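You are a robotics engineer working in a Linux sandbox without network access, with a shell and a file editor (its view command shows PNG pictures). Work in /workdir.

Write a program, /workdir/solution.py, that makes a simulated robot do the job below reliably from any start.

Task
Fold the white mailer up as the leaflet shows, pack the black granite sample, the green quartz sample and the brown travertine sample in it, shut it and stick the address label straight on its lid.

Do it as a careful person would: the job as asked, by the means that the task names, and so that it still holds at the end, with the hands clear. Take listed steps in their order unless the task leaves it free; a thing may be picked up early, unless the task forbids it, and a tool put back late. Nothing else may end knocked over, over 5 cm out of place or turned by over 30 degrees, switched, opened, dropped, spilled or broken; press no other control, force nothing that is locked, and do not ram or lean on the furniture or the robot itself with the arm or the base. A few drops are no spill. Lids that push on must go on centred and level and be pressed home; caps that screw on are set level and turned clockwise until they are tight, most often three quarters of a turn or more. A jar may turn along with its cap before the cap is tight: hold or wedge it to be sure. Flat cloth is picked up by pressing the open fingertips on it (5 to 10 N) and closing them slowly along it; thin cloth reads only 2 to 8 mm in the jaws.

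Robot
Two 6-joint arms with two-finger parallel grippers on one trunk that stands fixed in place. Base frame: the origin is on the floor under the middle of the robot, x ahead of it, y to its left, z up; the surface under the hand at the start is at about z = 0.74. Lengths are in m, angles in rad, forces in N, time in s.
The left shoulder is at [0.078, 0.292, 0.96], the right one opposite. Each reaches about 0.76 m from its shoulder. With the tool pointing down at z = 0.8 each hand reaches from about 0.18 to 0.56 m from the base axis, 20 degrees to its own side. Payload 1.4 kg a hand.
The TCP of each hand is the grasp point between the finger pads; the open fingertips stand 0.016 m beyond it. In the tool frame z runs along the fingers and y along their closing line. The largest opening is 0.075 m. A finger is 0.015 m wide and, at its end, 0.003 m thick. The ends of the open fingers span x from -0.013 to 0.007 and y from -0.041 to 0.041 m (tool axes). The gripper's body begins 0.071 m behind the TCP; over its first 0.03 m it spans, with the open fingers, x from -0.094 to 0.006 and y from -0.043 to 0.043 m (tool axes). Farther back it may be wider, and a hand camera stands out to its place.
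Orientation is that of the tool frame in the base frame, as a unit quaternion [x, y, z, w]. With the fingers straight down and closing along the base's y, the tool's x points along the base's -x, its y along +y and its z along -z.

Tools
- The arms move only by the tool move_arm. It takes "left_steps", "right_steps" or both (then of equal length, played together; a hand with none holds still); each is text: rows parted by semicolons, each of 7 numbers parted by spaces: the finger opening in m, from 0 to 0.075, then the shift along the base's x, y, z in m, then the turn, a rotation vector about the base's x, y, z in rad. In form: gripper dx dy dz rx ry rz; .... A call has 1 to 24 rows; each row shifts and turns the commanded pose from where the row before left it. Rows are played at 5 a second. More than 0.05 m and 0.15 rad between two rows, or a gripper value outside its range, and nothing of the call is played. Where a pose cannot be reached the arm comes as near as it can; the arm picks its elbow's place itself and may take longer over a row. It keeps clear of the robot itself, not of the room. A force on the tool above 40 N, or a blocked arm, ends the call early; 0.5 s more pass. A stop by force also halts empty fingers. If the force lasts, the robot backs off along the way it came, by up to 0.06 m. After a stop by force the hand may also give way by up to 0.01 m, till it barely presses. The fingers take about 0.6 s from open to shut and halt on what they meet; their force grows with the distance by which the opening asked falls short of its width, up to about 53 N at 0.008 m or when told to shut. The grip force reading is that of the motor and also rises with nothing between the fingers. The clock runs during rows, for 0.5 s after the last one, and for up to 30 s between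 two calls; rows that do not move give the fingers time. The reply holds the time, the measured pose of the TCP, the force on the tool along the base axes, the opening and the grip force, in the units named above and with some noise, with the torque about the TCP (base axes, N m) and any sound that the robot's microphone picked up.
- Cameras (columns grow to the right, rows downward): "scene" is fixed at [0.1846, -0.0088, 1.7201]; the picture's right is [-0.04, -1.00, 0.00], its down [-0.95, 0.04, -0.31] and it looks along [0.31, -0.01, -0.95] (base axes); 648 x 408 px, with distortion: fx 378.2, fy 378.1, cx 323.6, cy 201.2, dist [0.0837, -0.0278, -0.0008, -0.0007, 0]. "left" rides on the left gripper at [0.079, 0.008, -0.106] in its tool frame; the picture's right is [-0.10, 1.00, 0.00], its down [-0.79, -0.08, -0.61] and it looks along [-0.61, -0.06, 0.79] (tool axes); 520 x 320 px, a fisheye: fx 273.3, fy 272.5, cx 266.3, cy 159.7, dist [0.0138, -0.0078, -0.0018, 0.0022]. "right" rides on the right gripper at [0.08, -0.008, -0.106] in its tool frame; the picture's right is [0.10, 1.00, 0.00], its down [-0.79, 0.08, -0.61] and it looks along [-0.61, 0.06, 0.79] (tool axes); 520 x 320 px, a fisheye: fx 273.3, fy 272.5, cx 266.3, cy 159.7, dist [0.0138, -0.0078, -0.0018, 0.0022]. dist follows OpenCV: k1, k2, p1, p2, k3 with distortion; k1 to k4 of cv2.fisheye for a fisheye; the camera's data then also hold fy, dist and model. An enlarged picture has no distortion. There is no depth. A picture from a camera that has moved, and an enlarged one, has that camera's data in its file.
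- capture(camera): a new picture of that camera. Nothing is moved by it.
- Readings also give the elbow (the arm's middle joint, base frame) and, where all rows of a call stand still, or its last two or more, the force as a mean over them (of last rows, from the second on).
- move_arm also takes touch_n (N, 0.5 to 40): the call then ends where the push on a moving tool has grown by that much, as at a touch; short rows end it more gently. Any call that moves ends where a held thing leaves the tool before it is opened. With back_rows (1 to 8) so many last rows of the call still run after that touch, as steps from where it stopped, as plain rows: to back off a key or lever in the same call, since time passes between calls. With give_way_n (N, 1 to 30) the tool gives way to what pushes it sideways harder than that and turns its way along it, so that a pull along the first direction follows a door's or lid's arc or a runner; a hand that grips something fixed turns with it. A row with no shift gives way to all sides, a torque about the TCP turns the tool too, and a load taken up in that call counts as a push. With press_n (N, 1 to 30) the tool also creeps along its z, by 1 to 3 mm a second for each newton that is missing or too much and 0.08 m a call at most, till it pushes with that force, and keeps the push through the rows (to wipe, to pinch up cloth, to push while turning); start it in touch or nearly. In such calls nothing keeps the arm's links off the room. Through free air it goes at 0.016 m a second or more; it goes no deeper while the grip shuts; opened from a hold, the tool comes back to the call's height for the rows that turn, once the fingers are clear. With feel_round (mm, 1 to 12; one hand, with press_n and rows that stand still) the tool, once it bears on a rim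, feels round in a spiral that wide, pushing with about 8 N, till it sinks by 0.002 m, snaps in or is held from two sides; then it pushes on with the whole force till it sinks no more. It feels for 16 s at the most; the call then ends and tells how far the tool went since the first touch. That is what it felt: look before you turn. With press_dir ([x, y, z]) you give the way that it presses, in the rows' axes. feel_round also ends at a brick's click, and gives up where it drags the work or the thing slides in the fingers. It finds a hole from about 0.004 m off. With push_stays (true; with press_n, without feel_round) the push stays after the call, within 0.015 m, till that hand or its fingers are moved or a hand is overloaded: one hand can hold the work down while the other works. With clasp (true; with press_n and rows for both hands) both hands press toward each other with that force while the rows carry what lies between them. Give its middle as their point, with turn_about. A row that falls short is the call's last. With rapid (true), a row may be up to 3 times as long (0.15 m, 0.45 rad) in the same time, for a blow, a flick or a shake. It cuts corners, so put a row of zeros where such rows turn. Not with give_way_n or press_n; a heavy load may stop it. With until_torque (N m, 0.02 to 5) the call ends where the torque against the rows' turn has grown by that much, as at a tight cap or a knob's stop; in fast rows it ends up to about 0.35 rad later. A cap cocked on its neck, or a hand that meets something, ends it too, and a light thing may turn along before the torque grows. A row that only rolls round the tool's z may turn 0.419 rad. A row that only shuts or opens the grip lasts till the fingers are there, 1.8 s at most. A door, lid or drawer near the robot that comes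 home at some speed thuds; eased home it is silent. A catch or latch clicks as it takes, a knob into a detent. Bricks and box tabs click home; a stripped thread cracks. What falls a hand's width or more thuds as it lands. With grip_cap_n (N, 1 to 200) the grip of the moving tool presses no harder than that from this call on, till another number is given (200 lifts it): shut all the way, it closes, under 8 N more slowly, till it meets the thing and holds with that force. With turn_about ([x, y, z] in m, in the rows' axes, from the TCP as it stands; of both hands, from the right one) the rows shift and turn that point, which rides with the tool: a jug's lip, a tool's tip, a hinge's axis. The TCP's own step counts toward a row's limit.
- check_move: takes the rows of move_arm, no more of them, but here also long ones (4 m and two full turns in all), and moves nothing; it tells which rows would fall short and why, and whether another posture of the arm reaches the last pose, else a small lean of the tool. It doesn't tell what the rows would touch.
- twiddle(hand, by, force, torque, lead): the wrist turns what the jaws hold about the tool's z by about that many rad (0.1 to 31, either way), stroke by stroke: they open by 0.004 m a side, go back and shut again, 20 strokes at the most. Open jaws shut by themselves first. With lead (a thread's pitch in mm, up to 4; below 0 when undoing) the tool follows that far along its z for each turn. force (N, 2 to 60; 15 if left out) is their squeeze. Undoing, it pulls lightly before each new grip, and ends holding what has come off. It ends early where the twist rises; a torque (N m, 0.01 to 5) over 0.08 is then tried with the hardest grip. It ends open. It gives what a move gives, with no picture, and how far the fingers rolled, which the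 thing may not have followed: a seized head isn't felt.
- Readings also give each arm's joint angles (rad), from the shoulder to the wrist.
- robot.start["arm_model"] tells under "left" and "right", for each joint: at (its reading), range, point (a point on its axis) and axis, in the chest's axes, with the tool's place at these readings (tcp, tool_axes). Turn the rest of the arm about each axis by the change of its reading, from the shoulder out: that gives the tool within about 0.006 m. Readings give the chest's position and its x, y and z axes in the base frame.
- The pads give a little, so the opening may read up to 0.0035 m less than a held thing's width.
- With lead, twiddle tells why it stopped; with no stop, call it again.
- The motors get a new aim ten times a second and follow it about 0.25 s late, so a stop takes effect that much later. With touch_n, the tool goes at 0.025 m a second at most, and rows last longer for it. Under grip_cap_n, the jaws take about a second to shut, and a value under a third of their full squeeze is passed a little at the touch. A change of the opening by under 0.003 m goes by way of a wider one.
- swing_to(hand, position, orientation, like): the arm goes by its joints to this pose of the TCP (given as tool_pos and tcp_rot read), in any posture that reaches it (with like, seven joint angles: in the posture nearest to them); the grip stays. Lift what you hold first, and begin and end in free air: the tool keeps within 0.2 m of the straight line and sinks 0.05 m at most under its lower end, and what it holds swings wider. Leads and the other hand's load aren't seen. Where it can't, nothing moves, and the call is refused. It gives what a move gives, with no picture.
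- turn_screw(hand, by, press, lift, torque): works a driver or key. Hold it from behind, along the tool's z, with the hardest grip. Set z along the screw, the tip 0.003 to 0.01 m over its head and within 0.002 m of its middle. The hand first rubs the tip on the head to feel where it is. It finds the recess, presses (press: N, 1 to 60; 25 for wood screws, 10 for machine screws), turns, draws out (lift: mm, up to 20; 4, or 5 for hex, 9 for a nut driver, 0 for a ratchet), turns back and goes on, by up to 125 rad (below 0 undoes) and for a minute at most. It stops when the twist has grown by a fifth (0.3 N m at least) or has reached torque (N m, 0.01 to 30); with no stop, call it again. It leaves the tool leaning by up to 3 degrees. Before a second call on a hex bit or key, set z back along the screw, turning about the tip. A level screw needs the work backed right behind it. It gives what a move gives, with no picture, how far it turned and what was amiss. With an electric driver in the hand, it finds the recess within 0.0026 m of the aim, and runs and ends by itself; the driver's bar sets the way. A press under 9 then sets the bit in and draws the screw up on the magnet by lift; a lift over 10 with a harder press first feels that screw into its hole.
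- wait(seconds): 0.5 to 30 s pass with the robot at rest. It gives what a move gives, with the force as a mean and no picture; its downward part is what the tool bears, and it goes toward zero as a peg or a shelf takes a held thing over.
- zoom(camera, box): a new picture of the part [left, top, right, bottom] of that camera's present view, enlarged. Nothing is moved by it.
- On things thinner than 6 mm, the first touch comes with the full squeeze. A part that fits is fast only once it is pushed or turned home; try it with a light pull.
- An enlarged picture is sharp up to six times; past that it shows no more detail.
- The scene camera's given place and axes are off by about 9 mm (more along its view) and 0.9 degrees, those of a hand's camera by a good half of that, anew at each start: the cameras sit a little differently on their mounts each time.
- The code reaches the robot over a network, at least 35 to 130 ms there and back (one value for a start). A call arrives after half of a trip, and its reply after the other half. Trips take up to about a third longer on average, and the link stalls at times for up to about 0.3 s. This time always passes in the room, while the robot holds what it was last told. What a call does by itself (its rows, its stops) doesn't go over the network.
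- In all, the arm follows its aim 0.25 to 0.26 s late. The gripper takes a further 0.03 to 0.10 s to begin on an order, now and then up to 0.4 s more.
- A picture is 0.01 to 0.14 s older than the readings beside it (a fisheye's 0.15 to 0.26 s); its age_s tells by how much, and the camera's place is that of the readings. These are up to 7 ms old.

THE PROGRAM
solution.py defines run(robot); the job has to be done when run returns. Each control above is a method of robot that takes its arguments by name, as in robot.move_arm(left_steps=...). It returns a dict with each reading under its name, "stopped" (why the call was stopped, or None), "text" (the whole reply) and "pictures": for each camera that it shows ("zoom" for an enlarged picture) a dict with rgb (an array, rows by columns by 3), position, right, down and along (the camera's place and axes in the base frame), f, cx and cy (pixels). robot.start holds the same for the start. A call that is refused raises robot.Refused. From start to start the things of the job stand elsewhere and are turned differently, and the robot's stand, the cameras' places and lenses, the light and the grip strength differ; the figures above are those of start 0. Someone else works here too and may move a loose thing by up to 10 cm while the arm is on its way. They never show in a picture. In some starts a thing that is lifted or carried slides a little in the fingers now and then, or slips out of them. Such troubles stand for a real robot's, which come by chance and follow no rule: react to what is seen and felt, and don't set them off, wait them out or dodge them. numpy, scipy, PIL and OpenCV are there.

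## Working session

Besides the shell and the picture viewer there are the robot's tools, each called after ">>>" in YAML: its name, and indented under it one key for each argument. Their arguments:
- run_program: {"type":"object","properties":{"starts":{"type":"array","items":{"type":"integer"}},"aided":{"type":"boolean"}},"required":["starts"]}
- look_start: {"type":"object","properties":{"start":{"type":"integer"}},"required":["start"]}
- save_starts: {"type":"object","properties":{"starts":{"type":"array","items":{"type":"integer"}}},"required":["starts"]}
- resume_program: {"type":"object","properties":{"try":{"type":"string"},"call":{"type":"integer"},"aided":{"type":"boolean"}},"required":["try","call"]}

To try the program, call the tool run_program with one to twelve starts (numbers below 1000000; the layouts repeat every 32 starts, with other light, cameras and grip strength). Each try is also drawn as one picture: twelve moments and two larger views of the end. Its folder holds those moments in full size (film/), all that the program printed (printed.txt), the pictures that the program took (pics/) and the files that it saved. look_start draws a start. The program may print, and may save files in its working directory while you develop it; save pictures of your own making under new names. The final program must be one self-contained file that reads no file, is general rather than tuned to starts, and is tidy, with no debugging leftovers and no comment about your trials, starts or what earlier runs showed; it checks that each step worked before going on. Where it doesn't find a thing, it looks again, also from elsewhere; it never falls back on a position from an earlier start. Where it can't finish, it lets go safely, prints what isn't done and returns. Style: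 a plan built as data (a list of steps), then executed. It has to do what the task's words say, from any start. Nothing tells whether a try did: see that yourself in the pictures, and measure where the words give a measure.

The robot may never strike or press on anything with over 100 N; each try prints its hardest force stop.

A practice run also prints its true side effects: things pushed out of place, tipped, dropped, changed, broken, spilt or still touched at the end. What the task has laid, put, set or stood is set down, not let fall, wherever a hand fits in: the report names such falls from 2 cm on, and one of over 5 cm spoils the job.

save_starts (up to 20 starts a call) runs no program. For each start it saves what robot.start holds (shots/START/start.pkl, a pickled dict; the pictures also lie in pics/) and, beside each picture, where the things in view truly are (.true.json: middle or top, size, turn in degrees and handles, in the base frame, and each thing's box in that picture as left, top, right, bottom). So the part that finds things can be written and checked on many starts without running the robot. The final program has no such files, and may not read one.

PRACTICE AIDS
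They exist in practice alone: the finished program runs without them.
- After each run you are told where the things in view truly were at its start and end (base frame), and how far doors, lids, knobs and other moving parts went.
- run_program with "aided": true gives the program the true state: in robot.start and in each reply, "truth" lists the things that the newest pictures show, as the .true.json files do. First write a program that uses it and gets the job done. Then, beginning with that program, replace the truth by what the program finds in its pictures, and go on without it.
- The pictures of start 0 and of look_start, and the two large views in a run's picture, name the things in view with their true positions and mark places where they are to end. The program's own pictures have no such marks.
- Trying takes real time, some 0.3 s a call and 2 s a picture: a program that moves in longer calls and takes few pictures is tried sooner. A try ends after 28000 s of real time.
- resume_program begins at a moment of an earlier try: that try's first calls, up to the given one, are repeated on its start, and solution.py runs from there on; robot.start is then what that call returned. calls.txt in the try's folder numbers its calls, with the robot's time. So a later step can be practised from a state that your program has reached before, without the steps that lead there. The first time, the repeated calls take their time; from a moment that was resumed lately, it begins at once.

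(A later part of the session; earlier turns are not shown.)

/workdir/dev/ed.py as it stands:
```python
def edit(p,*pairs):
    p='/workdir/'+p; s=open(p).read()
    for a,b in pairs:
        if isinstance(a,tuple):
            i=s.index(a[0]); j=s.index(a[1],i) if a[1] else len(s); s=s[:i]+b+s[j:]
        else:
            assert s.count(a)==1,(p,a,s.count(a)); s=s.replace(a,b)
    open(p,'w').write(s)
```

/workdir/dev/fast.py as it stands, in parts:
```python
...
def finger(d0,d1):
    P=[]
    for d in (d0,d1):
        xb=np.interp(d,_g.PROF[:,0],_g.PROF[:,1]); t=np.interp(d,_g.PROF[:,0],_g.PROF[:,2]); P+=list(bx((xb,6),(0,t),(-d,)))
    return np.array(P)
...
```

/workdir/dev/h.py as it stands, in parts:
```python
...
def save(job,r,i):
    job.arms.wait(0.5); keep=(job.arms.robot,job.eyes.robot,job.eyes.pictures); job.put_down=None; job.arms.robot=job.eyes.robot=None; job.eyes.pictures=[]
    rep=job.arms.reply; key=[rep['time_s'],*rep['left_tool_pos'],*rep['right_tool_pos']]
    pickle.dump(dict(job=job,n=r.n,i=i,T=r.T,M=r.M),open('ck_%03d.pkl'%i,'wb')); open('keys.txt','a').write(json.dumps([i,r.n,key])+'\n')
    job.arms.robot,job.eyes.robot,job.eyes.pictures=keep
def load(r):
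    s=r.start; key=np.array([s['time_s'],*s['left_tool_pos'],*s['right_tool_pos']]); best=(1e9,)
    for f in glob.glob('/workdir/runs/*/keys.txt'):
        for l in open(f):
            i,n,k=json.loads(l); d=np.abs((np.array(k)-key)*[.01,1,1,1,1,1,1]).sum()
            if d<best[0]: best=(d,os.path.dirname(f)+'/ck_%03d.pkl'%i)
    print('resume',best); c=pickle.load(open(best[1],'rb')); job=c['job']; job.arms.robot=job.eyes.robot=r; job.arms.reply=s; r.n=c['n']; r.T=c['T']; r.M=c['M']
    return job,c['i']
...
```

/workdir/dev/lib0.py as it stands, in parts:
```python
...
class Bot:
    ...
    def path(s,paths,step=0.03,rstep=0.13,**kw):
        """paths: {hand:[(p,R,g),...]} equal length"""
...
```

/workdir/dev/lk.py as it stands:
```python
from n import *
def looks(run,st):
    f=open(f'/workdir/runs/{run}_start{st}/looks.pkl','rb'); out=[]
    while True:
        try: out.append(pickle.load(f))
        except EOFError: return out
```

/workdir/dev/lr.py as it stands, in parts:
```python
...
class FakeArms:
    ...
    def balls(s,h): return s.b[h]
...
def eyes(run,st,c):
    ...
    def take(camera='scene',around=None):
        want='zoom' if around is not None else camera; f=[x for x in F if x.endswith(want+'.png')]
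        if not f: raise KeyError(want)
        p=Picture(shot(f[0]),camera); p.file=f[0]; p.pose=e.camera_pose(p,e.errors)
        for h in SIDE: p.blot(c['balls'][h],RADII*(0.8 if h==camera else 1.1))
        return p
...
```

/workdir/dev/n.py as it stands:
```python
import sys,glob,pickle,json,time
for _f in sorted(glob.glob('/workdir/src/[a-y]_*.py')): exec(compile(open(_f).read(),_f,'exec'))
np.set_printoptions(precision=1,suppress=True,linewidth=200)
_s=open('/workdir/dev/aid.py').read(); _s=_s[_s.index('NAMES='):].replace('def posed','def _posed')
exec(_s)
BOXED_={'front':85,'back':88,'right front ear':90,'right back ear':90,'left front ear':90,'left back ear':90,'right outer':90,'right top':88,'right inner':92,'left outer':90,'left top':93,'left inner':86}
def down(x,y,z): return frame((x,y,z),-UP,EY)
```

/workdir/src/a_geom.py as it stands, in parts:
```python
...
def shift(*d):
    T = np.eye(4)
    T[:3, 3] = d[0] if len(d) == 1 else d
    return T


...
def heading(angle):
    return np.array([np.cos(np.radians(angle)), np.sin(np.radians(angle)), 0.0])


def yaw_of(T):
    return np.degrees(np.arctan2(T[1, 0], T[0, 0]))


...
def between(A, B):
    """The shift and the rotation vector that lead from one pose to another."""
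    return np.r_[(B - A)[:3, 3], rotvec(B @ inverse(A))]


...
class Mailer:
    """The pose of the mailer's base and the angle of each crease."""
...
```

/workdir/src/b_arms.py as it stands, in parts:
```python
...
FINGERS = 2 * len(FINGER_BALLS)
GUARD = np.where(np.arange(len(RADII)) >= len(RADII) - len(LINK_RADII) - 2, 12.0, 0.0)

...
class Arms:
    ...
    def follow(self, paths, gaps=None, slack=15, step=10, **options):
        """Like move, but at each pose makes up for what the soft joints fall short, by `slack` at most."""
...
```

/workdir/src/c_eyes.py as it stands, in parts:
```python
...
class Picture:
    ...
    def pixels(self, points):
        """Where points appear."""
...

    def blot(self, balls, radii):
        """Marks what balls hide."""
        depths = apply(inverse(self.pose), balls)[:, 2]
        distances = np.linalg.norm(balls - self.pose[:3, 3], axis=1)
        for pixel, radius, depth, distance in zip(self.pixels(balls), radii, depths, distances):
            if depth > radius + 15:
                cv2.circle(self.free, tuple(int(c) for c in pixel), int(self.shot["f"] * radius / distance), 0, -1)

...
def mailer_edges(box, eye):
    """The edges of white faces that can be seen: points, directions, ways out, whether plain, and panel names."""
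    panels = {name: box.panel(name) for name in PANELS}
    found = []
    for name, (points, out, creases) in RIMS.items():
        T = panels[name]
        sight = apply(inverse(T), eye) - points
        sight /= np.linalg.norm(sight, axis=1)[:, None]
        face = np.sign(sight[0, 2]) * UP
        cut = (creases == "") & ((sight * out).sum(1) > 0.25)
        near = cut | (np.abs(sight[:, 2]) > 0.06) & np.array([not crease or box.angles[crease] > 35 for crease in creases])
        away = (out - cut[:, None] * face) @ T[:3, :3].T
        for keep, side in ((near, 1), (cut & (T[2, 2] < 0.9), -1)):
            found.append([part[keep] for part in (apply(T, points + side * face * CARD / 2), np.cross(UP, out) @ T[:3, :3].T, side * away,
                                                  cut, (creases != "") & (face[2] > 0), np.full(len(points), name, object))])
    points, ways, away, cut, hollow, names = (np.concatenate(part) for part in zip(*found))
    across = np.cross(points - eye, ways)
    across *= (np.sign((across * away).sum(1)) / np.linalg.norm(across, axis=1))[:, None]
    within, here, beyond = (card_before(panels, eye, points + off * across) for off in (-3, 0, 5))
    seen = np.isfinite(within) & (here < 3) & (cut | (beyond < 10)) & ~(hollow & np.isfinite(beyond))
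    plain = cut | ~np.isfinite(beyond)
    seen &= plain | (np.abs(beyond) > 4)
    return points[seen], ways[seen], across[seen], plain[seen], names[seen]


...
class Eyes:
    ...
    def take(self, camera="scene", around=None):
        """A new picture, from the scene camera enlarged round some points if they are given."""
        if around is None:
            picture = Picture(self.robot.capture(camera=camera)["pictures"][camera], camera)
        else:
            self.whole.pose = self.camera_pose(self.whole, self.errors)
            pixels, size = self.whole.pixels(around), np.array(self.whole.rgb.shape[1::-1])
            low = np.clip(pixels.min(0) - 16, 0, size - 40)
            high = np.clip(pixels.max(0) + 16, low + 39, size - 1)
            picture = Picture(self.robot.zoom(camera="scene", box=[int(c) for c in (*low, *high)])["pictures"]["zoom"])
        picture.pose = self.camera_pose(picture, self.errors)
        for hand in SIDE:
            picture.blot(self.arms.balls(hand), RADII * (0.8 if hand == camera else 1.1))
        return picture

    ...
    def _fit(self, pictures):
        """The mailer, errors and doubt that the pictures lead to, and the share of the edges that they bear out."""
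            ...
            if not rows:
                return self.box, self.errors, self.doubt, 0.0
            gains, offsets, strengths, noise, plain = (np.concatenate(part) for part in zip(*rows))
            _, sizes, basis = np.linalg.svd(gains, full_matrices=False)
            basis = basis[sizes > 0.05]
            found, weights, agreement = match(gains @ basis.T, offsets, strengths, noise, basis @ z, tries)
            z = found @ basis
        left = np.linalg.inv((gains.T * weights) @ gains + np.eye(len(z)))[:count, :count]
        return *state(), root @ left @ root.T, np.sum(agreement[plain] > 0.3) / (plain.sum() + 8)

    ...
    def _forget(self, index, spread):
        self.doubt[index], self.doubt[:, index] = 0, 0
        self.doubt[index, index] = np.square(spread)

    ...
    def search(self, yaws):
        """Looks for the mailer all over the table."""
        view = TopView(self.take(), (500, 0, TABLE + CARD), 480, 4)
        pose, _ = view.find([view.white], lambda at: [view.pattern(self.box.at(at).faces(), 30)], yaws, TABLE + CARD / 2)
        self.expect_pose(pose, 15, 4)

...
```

```bash
cd /workdir; cat dev/s079.py; cut -c1-190 runs/079_start12/log.txt | head -90
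```

```text
import sys; sys.path.insert(0,'/workdir/dev')
from s076 import *
def FP(M,h,v,z,tilt,out=14): return M.pose@sided(h,tool((2,v,z),out,-tilt,0)@shift(6,0,0))
def LD(M,h,la,w=6,u=0):
    s=np.interp(la,(40,62),(86,74))
    return M.pose@sided(h,tool(M.bent({'lid':la}).at(np.eye(4)).point('lid',u,128.5+s,-w),45,-12,0))
ROWS=((38,50,22,5),(38,66,20,5),(38,80,15,5),(38,95,8,12),(39,107,0,23),(40,118,-5,36))
def tuck(D,h=R):
    a=D.a; o=OTHER[h]
    a.jaws(o,20); a.back_off(o,55); M=D.M(); D.box('first off'); l0=M.angles['lid']; f0=M.angles['flap']
    U=LD(M,o,l0,24); a.travel(o,U,M.points(),0); a.settle({o:U}); a.follow({o:[LD(M,o,l0,7)]},slack=6); D.box('on lid'); D.hand(o)
    a.jaws(h,20); a.back_off(h,55); M=D.M(); D.box('second off')
    U=FL(M,h,l0,f0,22,5,lift=22); a.travel(h,U,M.points(),0); a.settle({h:U}); D.box('over flap'); D.hand(h)
    def rep(tag,P,Q): D.box(tag); print('     ',f1((a.pose(h)-P)[:3,3]),f1((a.pose(o)-Q)[:3,3]),f1(a.force(h)),f1(a.force(o)))
    for x in ROWS:
        P,Q=FL(M,h,*x),LD(M,o,x[0]); a.follow({h:[P],o:[Q]},step=6,slack=6); rep(str(x),P,Q)
    P=FP(M,h,-37,91,50); Q=LD(M,o,41); a.follow({h:[P],o:[Q]},step=6,slack=6); rep('horn',P,Q)
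    for la in (45,49,53,57,61,65):
        Q=LD(M,o,la); a.follow({o:[Q]},step=6,slack=6); rep(str(la),P,Q)
    a.back_off(h,50); D.box('flap free'); a.unload(o)
    for la in (70,78,85): a.go(o,LD(M,o,la),step=6); D.box(str(la))
    a.touch(o,25,9); D.box('touch'); D.hand(o); a.press(o,14); D.box('pressed'); a.wait(8)
    a.lift(o,60,step=6); D.box('off'); a.wait(5); D.box('later')
if __name__=='__main__':
    M=Mailer(posed(431,-61,741.5,-104),{**BOXED,'left wing':88,'right wing':88}); h,o=R,L
    for x,P in [(x,FL(M,h,*x)) for x in ROWS]+[((la,117),FP(M,h,-37,91,50)) for la in (41,53,65)]:
        q,sp=joints_for(h,P); q2,sp2=joints_for(o,LD(M,o,x[0])); m=M.bent({'lid':x[0],'flap':x[1]}); b2=balls_at(o,q2,0); b=balls_at(h,q,0)
        print('%d,%d/c%d/a%d'%(sp,sp2,Room(m.points(['flap'])).clearance(b).min(),Room(np.zeros((1,3)),b2).clearance(b).min()),end=' ')
 L (394 13 853) d (0 0 0) (-0 0 0) F (7 2 4) g1.9
 R (385 -121 852) d (0 0 0) (-0 0 -0) F (-7 -3 5) g3.8
   first off t=595 (431 -61 742) (-104 0 0) e0 back=88? flap=31 front=85 LBE=90? LFE=90 LI=87 LO=90? LT=93 LW=88 lid=39 RBE=90? RFE=89 RI=92? RO=90 RT=88 RW=91
   on lid t=606 (431 -62 742) (-103 0 0) e1 back=88 flap=31 front=85 LBE=90? LFE=90? LI=87 LO=90? LT=93 LW=88 lid=39 RBE=90? RFE=89 RI=92? RO=90 RT=88 RW=90
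 L (444 -65 890) d (1 -1 0) (0 -0 0) F (-0 0 0) g0.0
   second off t=608 (429 -60 742) (-103 0 0) e1 back=88 flap=31 front=85 LBE=90? LFE=90? LI=87? LO=90? LT=93 LW=88 lid=38 RBE=90? RFE=89 RI=92? RO=90 RT=88 RW=88
   over flap t=614 (429 -60 742) (-103 0 0) e1 back=88 flap=31 front=85 LBE=90? LFE=90? LI=87 LO=90 LT=93 LW=88 lid=38 RBE=90? RFE=89? RI=92? RO=90? RT=88 RW=88
 R (343 -41 932) d (0 1 0) (-0 -0 0) F (1 0 2) g0.0
   (38, 50, 22, 5) t=617 (429 -60 742) (-104 0 0) e1 back=88 flap=48 front=85 LBE=90? LFE=90? LI=87 LO=90 LT=93 LW=88 lid=39 RBE=90? RFE=89? RI=92? RO=90? RT=88 RW=88
      (-2 -0 -1) (0 -0 -0) (-3 -2 0) (5 -2 2)
   (38, 66, 20, 5) t=619 (429 -60 742) (-104 0 0) e1 back=88 flap=64 front=85 LBE=90? LFE=90? LI=87 LO=90 LT=93 LW=88 lid=39 RBE=90? RFE=89? RI=92? RO=90? RT=88 RW=88
      (-3 -1 -1) (0 -0 0) (-6 -0 1) (5 -2 1)
   (38, 80, 15, 5) t=622 (430 -60 742) (-103 0 0) e1 back=88 flap=77 front=85 LBE=90? LFE=90? LI=87 LO=90? LT=93 LW=88 lid=38 RBE=90? RFE=89 RI=92? RO=90? RT=88 RW=88
      (-4 -1 -2) (2 -1 1) (-7 -1 0) (4 -2 3)
   (38, 95, 8, 12) t=624 (431 -61 742) (-102 0 0) e1 back=88 flap=94 front=85 LBE=90? LFE=90 LI=87? LO=90? LT=93 LW=88 lid=38 RBE=90? RFE=89 RI=92? RO=90? RT=88 RW=88
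      (2 0 0) (2 -1 1) (-6 -2 -1) (7 -2 4)
   (39, 107, 0, 23) t=628 (431 -61 742) (-102 0 0) e0 back=88? flap=106 front=85 LBE=90? LFE=90 LI=87? LO=90? LT=93 LW=88 lid=43 RBE=90? RFE=89 RI=92? RO=90 RT=88 RW=88
      (4 1 2) (-4 2 -1) (-2 -1 -1) (-1 0 1)
   (40, 118, -5, 36) t=630 (431 -61 742) (-102 0 0) e1 back=88? flap=120 front=85 LBE=90? LFE=90 LI=87? LO=90? LT=93 LW=88 lid=43 RBE=90? RFE=89 RI=92? RO=90 RT=88 RW=88
      (4 1 2) (-2 2 -1) (1 2 -0) (-4 1 -0)
   horn t=634 (431 -61 742) (-102 0 0) e1 back=88? flap=122 front=85 LBE=90? LFE=90 LI=87? LO=90? LT=93 LW=88 lid=45 RBE=90? RFE=89 RI=92? RO=90 RT=88 RW=88
      (3 1 1) (-2 1 -1) (-0 2 1) (5 -2 0)
   45 t=636 (431 -61 742) (-102 0 0) e1 back=88? flap=122 front=85 LBE=90? LFE=90 LI=87? LO=90? LT=93 LW=88 lid=45 RBE=90? RFE=89 RI=92? RO=90 RT=88 RW=88
      (3 1 1) (2 -1 2) (0 0 -0) (4 -1 2)
   49 t=638 (431 -61 742) (-102 0 0) e1 back=88? flap=119 front=85 LBE=90? LFE=90 LI=87? LO=90? LT=93 LW=88 lid=49 RBE=90? RFE=89 RI=92? RO=90 RT=88 RW=88
      (0 1 -1) (1 -1 1) (-1 0 -1) (-1 1 2)
   53 t=638 (431 -61 742) (-102 0 0) e1 back=88? flap=117 front=85 LBE=90? LFE=90 LI=87? LO=90? LT=93 LW=89 lid=55 RBE=90? RFE=89 RI=92? RO=90 RT=88 RW=89
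      (-1 0 -3) (-1 -1 -1) (-1 -0 -0) (4 0 3)
   57 t=639 (431 -61 742) (-102 0 0) e1 back=88? flap=116 front=85 LBE=90? LFE=90 LI=87? LO=90? LT=93 LW=89 lid=58 RBE=90? RFE=89 RI=92? RO=90 RT=88 RW=89
      (-2 -0 -3) (-1 -0 1) (-1 0 0) (3 -2 1)
   61 t=640 (431 -61 742) (-102 0 0) e1 back=88? flap=115 front=85 LBE=90? LFE=90 LI=87? LO=90? LT=93 LW=89 lid=61 RBE=90? RFE=89 RI=92? RO=90 RT=88 RW=89
      (-2 -0 -4) (-1 -0 2) (-1 -0 -0) (2 -1 4)
   65 t=641 (431 -61 742) (-102 0 0) e0 back=88? flap=115 front=85 LBE=90? LFE=90 LI=87 LO=90? LT=93 LW=89 lid=64 RBE=90? RFE=89 RI=92? RO=90? RT=88 RW=89
      (-3 -1 -4) (0 -0 2) (-1 0 -0) (2 -1 4)
   flap free t=642 (431 -61 742) (-102 0 0) e1 back=88 flap=101 front=85 LBE=90? LFE=90? LI=87 LO=90 LT=93 LW=89 lid=64 RBE=90? RFE=89? RI=92? RO=90? RT=88 RW=89
   70 t=643 (431 -61 742) (-102 0 0) e1 back=88 flap=98 front=85 LBE=90? LFE=90 LI=87 LO=90 LT=93 LW=89 lid=74 RBE=90? RFE=89? RI=92? RO=90? RT=88? RW=89
   78 t=644 (431 -61 742) (-102 0 0) e1 back=88 flap=95 front=85 LBE=90? LFE=90 LI=87 LO=90 LT=93 LW=89 lid=82 RBE=90? RFE=89? RI=92? RO=90? RT=88? RW=89
   85 t=645 (431 -61 742) (-102 0 0) e1 back=88 flap=91 front=85 LBE=90? LFE=90 LI=87 LO=90 LT=93 LW=89 lid=87 RBE=90? RFE=89? RI=92? RO=90? RT=88 RW=89?
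   touch t=647 (431 -61 742) (-102 0 0) e1 back=88 flap=85 front=85 LBE=90? LFE=90 LI=87 LO=90 LT=93 LW=89 lid=94 RBE=90? RFE=89? RI=92? RO=90? RT=88 RW=89?
 L (408 -54 817) d (0 0 0) (0 0 0) F (0 1 1) g0.0
   pressed t=649 (431 -61 742) (-102 0 0) e1 back=88 flap=85 front=85 LBE=90? LFE=90 LI=87 LO=90 LT=93 LW=89 lid=94 RBE=90? RFE=89? RI=92? RO=90? RT=88 RW=89?
   off t=660 (431 -61 742) (-102 0 0) e1 back=88 flap=85 front=85 LBE=90? LFE=90 LI=87 LO=90 LT=93 LW=89 lid=94 RBE=90? RFE=89? RI=92? RO=90? RT=88 RW=89?
   later t=666 (431 -61 742) (-102 0 0) e1 back=88 flap=85 front=85 LBE=90? LFE=90 LI=87 LO=90 LT=93 LW=89 lid=94 RBE=90? RFE=89? RI=92? RO=90? RT=88 RW=89?
```

```bash
cd /workdir
cp -r src /tmp/src096; cat src/i_fold.py | sed -n '/^def spread_ears/,$p;/^def brace_walls/,/^def /p' | head -170
```

```text
def spread_ears(job, hand):
    """Pushes both ears of the second side in again, once the first side keeps their walls upright."""
    arms, ears = job.arms, ["%s %s ear" % (hand, end) for end in EAR_LEANS]
    if job.box.angles[hand + " outer"] > 25:
        return
    hold_side(job, OTHER[hand])
    job.approach(hand, up(60, ears_spread(50)[0]), 28)
    for angles, pause in (((50, 70, 90, 105, 120, 135, 150, 160), 6), ((150, 135, 120, 105, 90, 70), 0.5)):
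        poses, gaps = zip(*map(ears_spread, angles))
        arms.go(hand, *job.on(hand, poses), gap=gaps, step=8)
        arms.wait(pause)
    arms.lift(hand, 70)
    job.eyes.expect(dict.fromkeys(ears, 90), 6)


def raise_side(job, hand):
    """Lifts a side chain and creases it at the base."""
    arms, outer = job.arms, hand + " outer"
    if job.box.angles[outer] > 25:
        return
    if OTHER[hand] in job.locked:
        hold_side(job, OTHER[hand])
    else:
        hold_base(job, OTHER[hand], SCOOP_UNDER + [chain_push(100)])
    get_under(job, hand, [scoop(35, 35, 50, 0, 0, 6)])
    job.bending = {outer: 46}
    arms.go(hand, *job.on(hand, [chain_push(angle) for angle in (30, 45, 60, 75, 90 if job.locked else 100)]), step=15)
    arms.wait(4)
    arms.go(hand, *job.on(hand, [chain_push(angle) for angle in (80, 60, 40)]), step=15)
    arms.back_off(hand, 60)
    job.check_bend(hand)
    require(job.box.angles[outer] > 25, "the %s side has not stayed up" % hand)


def lean_on_ear(job, hand):
    """Straddles both ears of a side and bears on the front one with the palm, so that the front wall goes with the hand."""
    arms = job.arms
    job.release()
    job.approach(hand, brace(job.box.angles["front"], 86, 75), 36)
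    front = job.box.angles["front"]
    arms.go(hand, job.on(hand, brace(front, 86, 15)), step=15)
    arms.settle({hand: job.on(hand, brace(front, 86, 13))})
    job.holder = (hand, "loose")
    require(arms.touch(hand, 35), "the %s hand does not find the front ear" % hand)
    arms.press(hand, 10, job.box.pose[:3, :3] @ (-3 * SIDE[hand], max(0, 74 - front), 0))
    job.eyes.expect({"front": 84, hand + " front ear": 88}, 5)


def brace_walls(job, hand):
def brace_walls(job, hand):
    """Sets the front and the back wall nearly upright and holds them so by this hand's two ears."""
    """Sets the front and the back wall nearly upright and holds them so by this hand's two ears."""
    arms, other = job.arms, OTHER[hand]
    arms, other = job.arms, OTHER[hand]


    def off(end):
    def off(end):
        return UPRIGHT - job.box.angles[end]
        return UPRIGHT - job.box.angles[end]


    lean_on_ear(job, hand)
    lean_on_ear(job, hand)
    for _ in range(3):
    for _ in range(3):
        job.approach(other, up(60, ear_grip(job.box.angles["back"], 84)), 32)
        job.approach(other, up(60, ear_grip(job.box.angles["back"], 84)), 32)
        told, lag = job.box.angles["back"], 2.5
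        told, lag = job.box.angles["back"], 2.5
        arms.go(other, job.on(other, ear_grip(told, (job.box.angles[other + " back ear"] + 90) / 2)), step=12)
        arms.go(other, job.on(other, ear_grip(told, (job.box.angles[other + " back ear"] + 90) / 2)), step=12)
        arms.go(other, *[job.on(other, ear_grip(told))] * 4, gap=0, grip_cap_n=200)
        arms.go(other, *[job.on(other, ear_grip(told))] * 4, gap=0, grip_cap_n=200)
        require(1 < arms.opening(other) < 5, "the %s hand has missed the back ear" % other)
        require(1 < arms.opening(other) < 5, "the %s hand has missed the back ear" % other)
        for _ in range(5):
        for _ in range(5):
            if abs(off("front")) > 1.3:
            if abs(off("front")) > 1.3:
                arms.press(hand, 10, job.box.pose[:3, 1] * off("front") * 1.1)
                arms.press(hand, 10, job.box.pose[:3, 1] * off("front") * 1.1)
            if abs(off("back")) > 1.3:
            if abs(off("back")) > 1.3:
                angles = np.linspace(told, min(told + off("back") + lag, 100), 4)[1:]
                angles = np.linspace(told, min(told + off("back") + lag, 100), 4)[1:]
                arms.go(other, *job.on(other, [ear_grip(angle) for angle in angles]), step=6)
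                arms.go(other, *job.on(other, [ear_grip(angle) for angle in angles]), step=6)
                told, lag = angles[-1], 0
                told, lag = angles[-1], 0
            job.eyes.expect({**dict.fromkeys(ENDS, UPRIGHT), other + " back ear": 90, other + " front ear": 87}, 3)
            job.eyes.expect({**dict.fromkeys(ENDS, UPRIGHT), other + " back ear": 90, other + " front ear": 87}, 3)
            job.look(slide=3)
            job.look(slide=3)
            if max(abs(off(end)) for end in ENDS) < 1.8:
            if max(abs(off(end)) for end in ENDS) < 1.8:
                break
                break
        arms.jaws(hand, 0)
        arms.jaws(hand, 0)
        arms.jaws(other, 22)
        arms.jaws(other, 22)
        arms.go(other, behind(30, arms.aim[other]), up(60, behind(50, arms.aim[other])))
        arms.go(other, behind(30, arms.aim[other]), up(60, behind(50, arms.aim[other])))
        job.eyes.expect({hand + " back ear": 90, other + " back ear": 86}, 3)
        job.eyes.expect({hand + " back ear": 90, other + " back ear": 86}, 3)
        job.look(other, slide=3)
        job.look(other, slide=3)
        if max(abs(off(end)) for end in ENDS) < 3.5:
        if max(abs(off(end)) for end in ENDS) < 3.5:
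            return
            return
        arms.go(hand, *[arms.aim[hand]] * 3, gap=36)
        arms.go(hand, *[arms.aim[hand]] * 3, gap=36)
        arms.press(hand, 10)
        arms.press(hand, 10)
        job.eyes.expect({"back": 66}, 6, or_as_before=True)
        job.eyes.expect({"back": 66}, 6, or_as_before=True)
    raise Trouble("the walls do not stay upright")
    raise Trouble("the walls do not stay upright")




def rolled(job, hand):
def rolled(job, hand):
    return min(job.box.angles[hand + " outer"], job.box.angles[hand + " inner"]) > 80


def roll_side(job, hand):
    """Rolls a side chain over the ears and curls it down inside them."""
    arms = job.arms
    if job.locked:
        hold_side(job, OTHER[hand])
    else:
        brace_walls(job, OTHER[hand])
    job.approach(hand, behind(70, ROLL_OUTSIDE), WIDE)
    arms.go(hand, job.on(hand, ROLL_OUTSIDE))
    arms.settle({hand: job.on(hand, ROLL_OUTSIDE)})
    job.bending = {hand + " outer": 65, hand + " top": 55, hand + " inner": 60}
    arms.go(hand, *job.on(hand, ROLL_OVER), step=12)
    for T, gap in zip(job.on(hand, ROLL_DOWN), CURL_GAPS):
        arms.go(hand, T, gap=gap, step=8, grip_cap_n=25)


def lock_side(job, hand):
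    """Squeezes a rolled side flat, so that its tabs are over their slots, then eases the grip and bears down till they click."""
    arms = job.arms
    if rolled(job, hand):
        job.approach(hand, behind(75, SIDE_SEAT), 30)
    else:
        roll_side(job, hand)
    arms.heard = ""
    arms.go(hand, job.on(hand, shift(-5, 0, 0) @ SIDE_SEAT), step=10)
    arms.go(hand, *[job.on(hand, SIDE_SEAT)] * 2, gap=14, grip_cap_n=200)
    for first, ease in ((True, 7), (False, 4), (False, 12), (False, 7)):
        arms.grip(hand, 5, 12, "the side")
        job.bending = {}
        job.eyes.expect({hand + " outer": 90, hand + " top": 70, hand + " inner": 109, **{hand + " %s ear" % end: 90 for end in ENDS}}, 2)
        arms.jaws(hand, 0, grip_cap_n=ease)
        if first:
            arms.touch(hand, 30, 10)
        arms.press(hand, 18)
        if "click" in arms.heard:
            break
        arms.jaws(hand, 16)
    else:
        raise Trouble("the %s side has not clicked home" % hand)
    job.eyes.expect({hand + " top": 90, hand + " inner": 90}, 2)
    job.locked.append(hand)
```

```bash
cd /workdir/dev; cat > sup.py <<'EOF'
"""support of right and wrong fits: python3 sup.py part"""
from lr import *
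ST=[64,65,66,68,69,70,71,72,74,75,77,79]; part=int(sys.argv[1]); out=[]
for st in ST[part::2]:
    C=[c for c in looks('096',st) if c['M'].angles['flap']>-10 and c['M'].angles['lid']>-10]
    for i,c in enumerate(C):
        A=c['M'].angles; stage=0 if A['right inner']<80 else 1 if A['left inner']<80 else 2 if A['left wing']<30 else 3
        if stage<2 and i%5 or stage==2 and i%2: continue
        e=eyes('096',st,c); rng=np.random.default_rng(i); M=c['M']; P=[e.take(h) for h in c['hands']]+[e.take(around=1)]; d0=e.doubt.copy(); res=[]
        for k in range(3):
            off=heading(rng.uniform(0,360))*(rng.uniform(35,90) if k else 5); e.doubt=d0.copy()
            e.box=Mailer(shift(off)@M.pose,M.angles); e._forget(np.arange(22),[7,7,.5,.3,.3,3]+[1.5]*16)
            f=e._fit(P); res+=[f[-1],np.linalg.norm((f[0].pose-M.pose)[:2,3])]
        out.append([st,c['n'],stage,*res])
np.save('/tmp/sup%d.npy'%part,out)
EOF
cat > sup.sh <<'EOF'
OMP_NUM_THREADS=1 python3 sup.py 0 & OMP_NUM_THREADS=1 python3 sup.py 1; wait
python3 - <<'E'
import numpy as np
np.set_printoptions(precision=2,suppress=True,linewidth=160)
D=np.vstack([np.load('/tmp/sup%d.npy'%i) for i in (0,1)])
for s in range(4):
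    d=D[D[:,2]==s]; w=np.vstack([d[:,5:7],d[:,7:9]]); w=w[w[:,1]>18]
    print(s,len(d),'right',np.percentile(d[:,3],[0,10,50,90]),'err',np.percentile(d[:,4],[50,90,100]),'wrong',len(w),np.percentile(w[:,0],[50,90,100]),'worst',['%d:%d'%tuple(r[:2]) for r in d[np.argsort(d[:,3])[:3]]])
E
EOF
time bash sup.sh
```

```text
Traceback (most recent call last):
  File "/workdir/dev/sup.py", line 5, in <module>
    C=[c for c in looks('096',st) if c['M'].angles['flap']>-10 and c['M'].angles['lid']>-10]
                  ~~~~~^^^^^^^^^^
  File "/workdir/dev/lk.py", line 3, in looks
    f=open(f'/workdir/runs/{run}_start{st}/looks.pkl','rb'); out=[]
FileNotFoundError: [Errno 2] No such file or directory: '/workdir/runs/096_start75/looks.pkl'
Traceback (most recent call last):
  File "<stdin>", line 3, in <module>
FileNotFoundError: [Errno 2] No such file or directory: '/tmp/sup1.npy'

real	1m1.623s
user	1m28.918s
sys	0m0.478s
```

```bash
cd /workdir/dev; sed -i 's/74,75,77/74,77/' sup.py; time bash sup.sh; cd ..; python3 - <<'EOF'
import sys; sys.path.insert(0,'dev')
from ed import edit
edit('src/c_eyes.py',
('''    def blot(self, balls, radii):
        """Marks what balls hide."""
''','''    def blot(self, hand, balls):
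        """Marks what the balls of an arm hide."""
        radii = RADII * (0.8 if hand == self.camera else 1.1)
        for finger in np.split(balls[:FINGERS], 2) if hand == self.camera else ():
            cv2.fillConvexPoly(self.free, cv2.convexHull(self.pixels(finger).astype(np.int32)), 0)
'''),
('picture.blot(self.arms.balls(hand), RADII * (0.8 if hand == camera else 1.1))','picture.blot(hand, self.arms.balls(hand))'),
('''        T = panels[name]
        sight =''','''        if name.endswith("ear") and box.angles[name.split()[0] + " inner"] > 80:
            continue
        T = panels[name]
        sight ='''),
('''    across *= (np.sign''','''    broadside = np.linalg.norm(across, axis=1) > 0.45 * np.linalg.norm(points - eye, axis=1)
    across *= (np.sign'''),
('seen = np.isfinite(within) & (here < 3)','seen = broadside & np.isfinite(within) & (here < 3)'),
('np.sum(agreement[plain] > 0.3)','np.sum(agreement[plain] > 0.2)'))
edit('dev/lr.py',("p.blot(c['balls'][h],RADII*(0.8 if h==camera else 1.1))","p.blot(h,c['balls'][h])"))
EOF
cd dev; bash sup.sh
```

```text
0 48 right [0.18 0.52 0.8  0.9 ] err [ 4.47  8.01 11.08] wrong 80 [0.09 0.18 0.24] worst ['79:351', '77:281', '71:321']
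1 8 right [0.52 0.54 0.6  0.68] err [4.6  8.2  9.09] wrong 13 [0.11 0.15 0.17] worst ['79:412', '69:362', '65:275']
2 43 right [0.41 0.45 0.54 0.66] err [ 4.51  8.93 10.46] wrong 84 [0.1  0.17 0.22] worst ['69:461', '77:474', '66:462']
3 30 right [0.   0.26 0.4  0.53] err [4.34 7.33 9.86] wrong 60 [0.06 0.16 0.23] worst ['68:608', '68:605', '66:525']
0 48 right [0.18 0.6  0.86 0.94] err [ 4.47  8.03 11.11] wrong 79 [0.11 0.21 0.29] worst ['79:351', '77:281', '64:216']
1 8 right [0.62 0.63 0.69 0.79] err [4.62 8.21 9.13] wrong 13 [0.14 0.21 0.27] worst ['69:362', '79:412', '65:275']
2 43 right [0.42 0.51 0.65 0.77] err [ 4.96  8.98 10.43] wrong 85 [0.15 0.25 0.46] worst ['77:474', '66:414', '79:453']
3 30 right [0.   0.38 0.59 0.71] err [4.57 8.34 9.71] wrong 59 [0.1  0.24 0.3 ] worst ['68:608', '68:605', '66:525']
real	0m57.390s
user	1m37.690s
sys	0m0.509s
```

```bash
cd /workdir/dev; python3 - <<'E'
import numpy as np
np.set_printoptions(precision=2,suppress=True,linewidth=160)
D=np.vstack([np.load('/tmp/sup%d.npy'%i) for i in (0,1)])
print(D[(D[:,3]<.5)|((D[:,5]>.3)&(D[:,6]>18))|((D[:,7]>.3)&(D[:,8]>18))])
E
python3 lr.py 096 79:351 77:474; python3 -c "
import cv2; i=cv2.imread('/tmp/v.png'); cv2.imwrite('/tmp/v.png',cv2.resize(i,None,fx=.7,fy=.7,interpolation=cv2.INTER_AREA))"
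```

```text
[[ 64.   216.     0.     0.41   6.19   0.08  52.08   0.02  62.45]
 [ 66.   414.     2.     0.5    3.54   0.1   30.76   0.07  83.87]
 [ 66.   501.     3.     0.49   4.47   0.01  83.94   0.21  37.51]
 [ 66.   517.     3.     0.46   3.48   0.18  72.85   0.1   84.29]
 [ 66.   520.     3.     0.45   3.53   0.18  45.     0.1   64.88]
 [ 66.   525.     3.     0.31   1.8    0.04  96.15   0.05  75.05]
 [ 71.   321.     0.     0.44   5.12   0.09  52.86   0.08  66.31]
 [ 71.   575.     3.     0.39   4.18   0.25  36.63   0.11  71.64]
 [ 79.   351.     0.     0.18   1.77   0.11  50.8    0.14  58.99]
 [ 79.   453.     2.     0.5    1.83   0.17  36.75   0.13  58.02]
 [ 68.   525.     2.     0.72   8.47   0.46  22.76   0.11  71.86]
 [ 68.   605.     3.     0.     5.     0.    38.79   0.    52.54]
 [ 68.   608.     3.     0.     5.     0.    74.62   0.    86.29]
 [ 77.   281.     0.     0.39   3.21   0.12  64.76   0.02  69.66]
 [ 77.   461.     2.     0.5    1.76   0.31  36.32   0.22  70.24]
 [ 77.   474.     2.     0.42   2.07   0.19  53.1    0.12  67.38]
 [ 77.   531.     3.     0.49   3.42   0.07  76.43   0.09  79.19]]
79:351 0.17 (1.0 -0.8 -0.1 0.0 0.0 0.5)
77:474 0.44 (-1.4 0.1 -0.1 0.1 -0.1 -0.1)
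```

View /tmp/v.png

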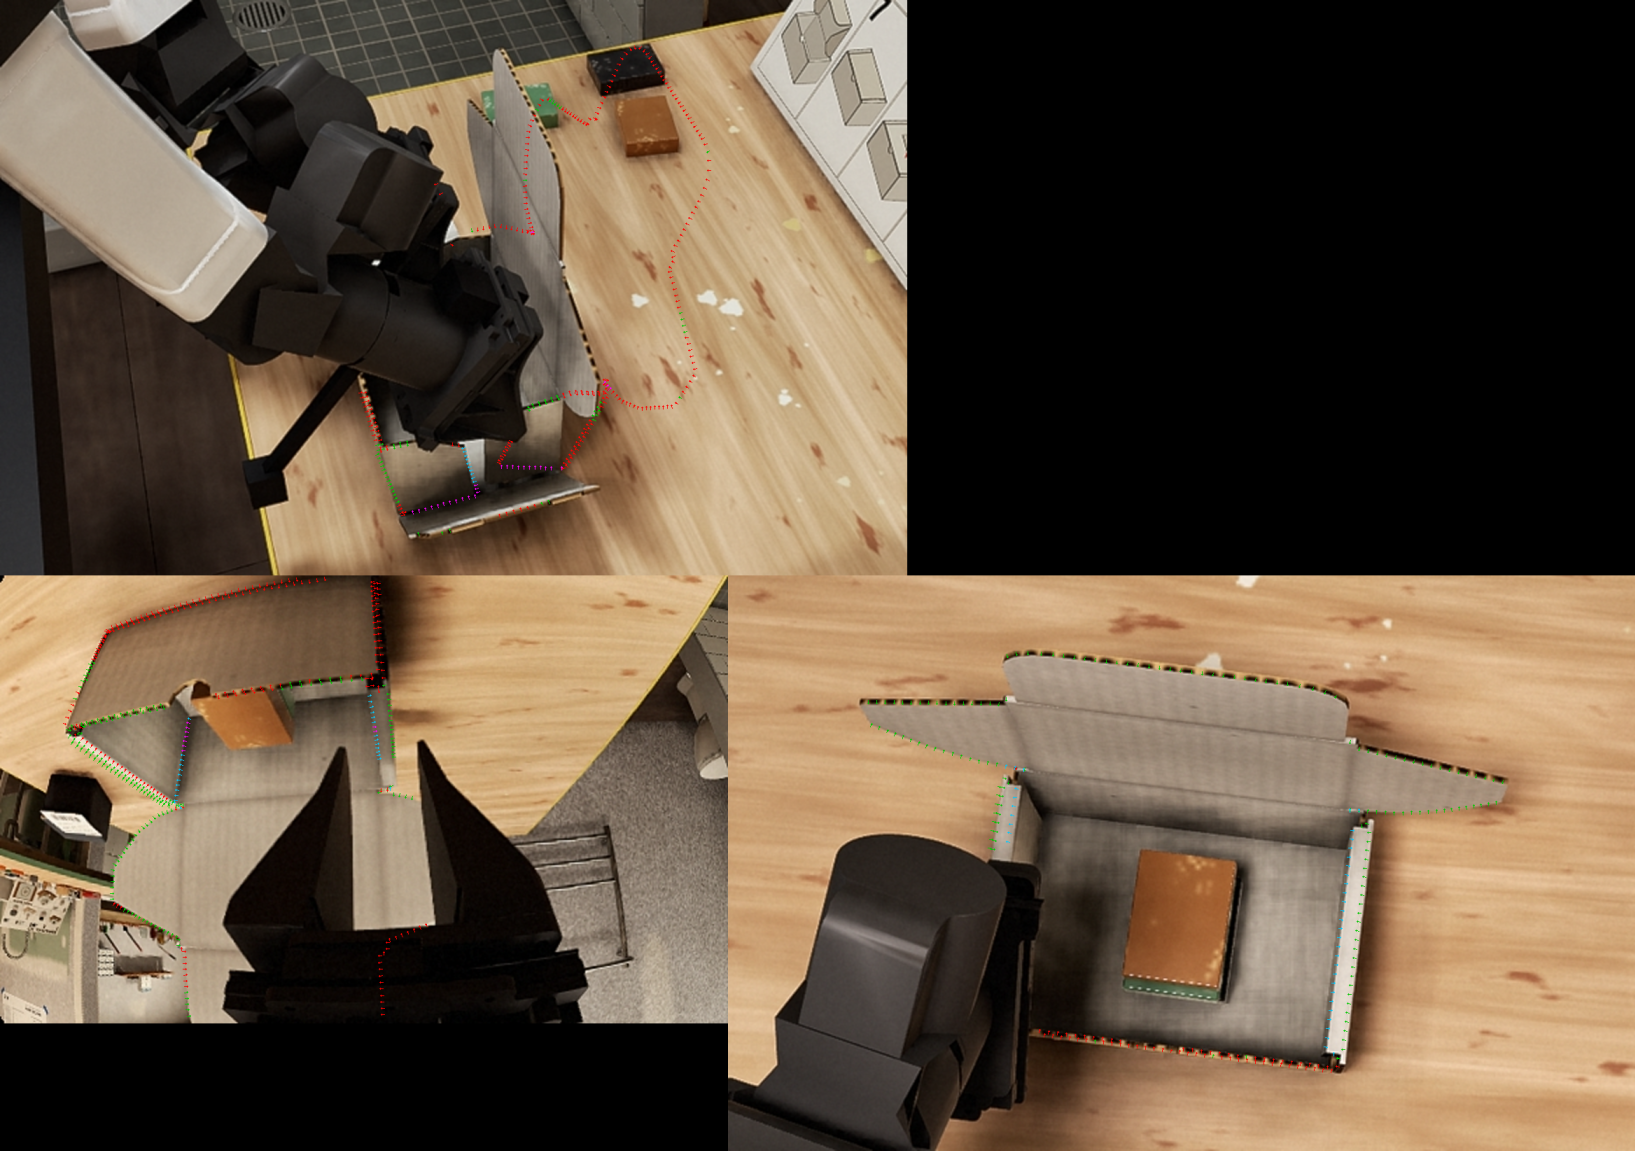

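```bash
cd /workdir; python3 - <<'EOF'
import sys; sys.path.insert(0,'dev')
from ed import edit
edit('src/c_eyes.py',
('''        for finger in np.split(balls[:FINGERS], 2) if hand == self.camera else ():
            cv2.fillConvexPoly(self.free, cv2.convexHull(self.pixels(finger).astype(np.int32)), 0)
''','''        for part in HAND_PARTS if hand == self.camera else ():
            cv2.fillConvexPoly(self.free, cv2.convexHull(self.pixels(balls[part]).astype(np.int32)), 0)
'''))
edit('src/b_arms.py',('GUARD = np','HAND_PARTS = (np.r_[:10], np.r_[10:20], np.r_[7:10, 17:26])\nGUARD = np'))
EOF
cd dev; cat > se.py <<'EOF'
from lr import *
ST=[64,65,66,68,69,70,71,72,74,77,79]; part=int(sys.argv[1])
for st in ST[part::2]:
    o=[]
    for i,c in enumerate(looks('096',st)):
        A=c['M'].angles; stage=0 if A['right inner']<80 else 1 if A['left inner']<80 else 2 if A['left wing']<30 else 3 if A['lid']<70 else 4
        if stage<2 or c['n']-c['n0']<3: continue
        e=eyes('096',st,c); M=c['M']; e.box=Mailer(M.pose,M.angles); e.search(yaw_of(M.pose)+2+np.arange(-45,46,5)); d=between(M.pose,e.box.pose)
        o.append('%d/%d:%d,%d'%(c['n'],stage,np.hypot(*d[:2]),d[5]))
    print(st,*o)
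EOF
OMP_NUM_THREADS=1 python3 se.py 0 & OMP_NUM_THREADS=1 python3 se.py 1; wait
```

```text
65 328/2:438,2 351/2:434,1 373/2:18,2 387/2:18,2
68 441/2:35,-3 464/2:31,-3 485/2:35,-3 498/2:24,2 510/2:24,2 548/3:19,-2 557/3:361,-2 592/3:446,-38 598/3:29,2 601/3:29,2 605/3:29,2 608/3:29,2
70
72 454/2:10,2 458/2:10,2 472/2:424,-7 484/2:6,7 498/2:424,-7 520/2:424,-7 531/2:10,2 546/2:424,-7 557/2:10,2 571/2:424,-7
77 415/2:396,2 438/2:395,2 461/2:396,2 474/2:395,2 485/2:17,2 491/2:11,1 504/2:5,-2 510/2:9,2 516/2:13,2 531/3:367,-7 540/3:8,-2 543/3:8,-2 547/3:8,-2 550/3:8,-2
64 317/2:493,12 338/2:484,16 359/2:484,16 373/2:484,16 384/2:15,-2 401/2:16,2 407/2:13,-3 413/2:16,2 429/3:11,-3 438/3:466,12 472/4:11,-3 482/3:8,-2 488/3:8,-2 493/3:7,-2
66 391/2:38,1 414/2:21,2 435/2:21,2 445/2:310,2 450/2:21,1 462/2:13,2 501/3:412,42 510/3:392,-13 513/3:391,-3 517/3:392,-13 520/3:392,-13 525/3:423,36
69 420/2:384,1 432/2:23,2 447/2:23,2 461/2:384,2
71 409/2:13,1 423/2:389,2 446/2:385,6 468/2:385,6 481/2:13,1 492/2:10,2 517/2:13,2 532/3:355,-3 541/3:354,-2 548/3:380,2 551/3:9,6 556/3:366,-7 561/3:6,6 564/3:9,6 569/3:368,-7 575/3:375,-3
74 407/2:373,-8 430/2:373,-8 451/2:373,-8 464/2:12,2 476/2:8,2 515/3:297,-2 524/3:297,-3 557/4:295,2 563/4:8,2 566/4:8,2 571/4:7,2 576/4:7,2 579/4:7,2 584/4:9,1
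79 453/2:35,2 468/2:373,47 479/2:35,2 493/2:373,47
```

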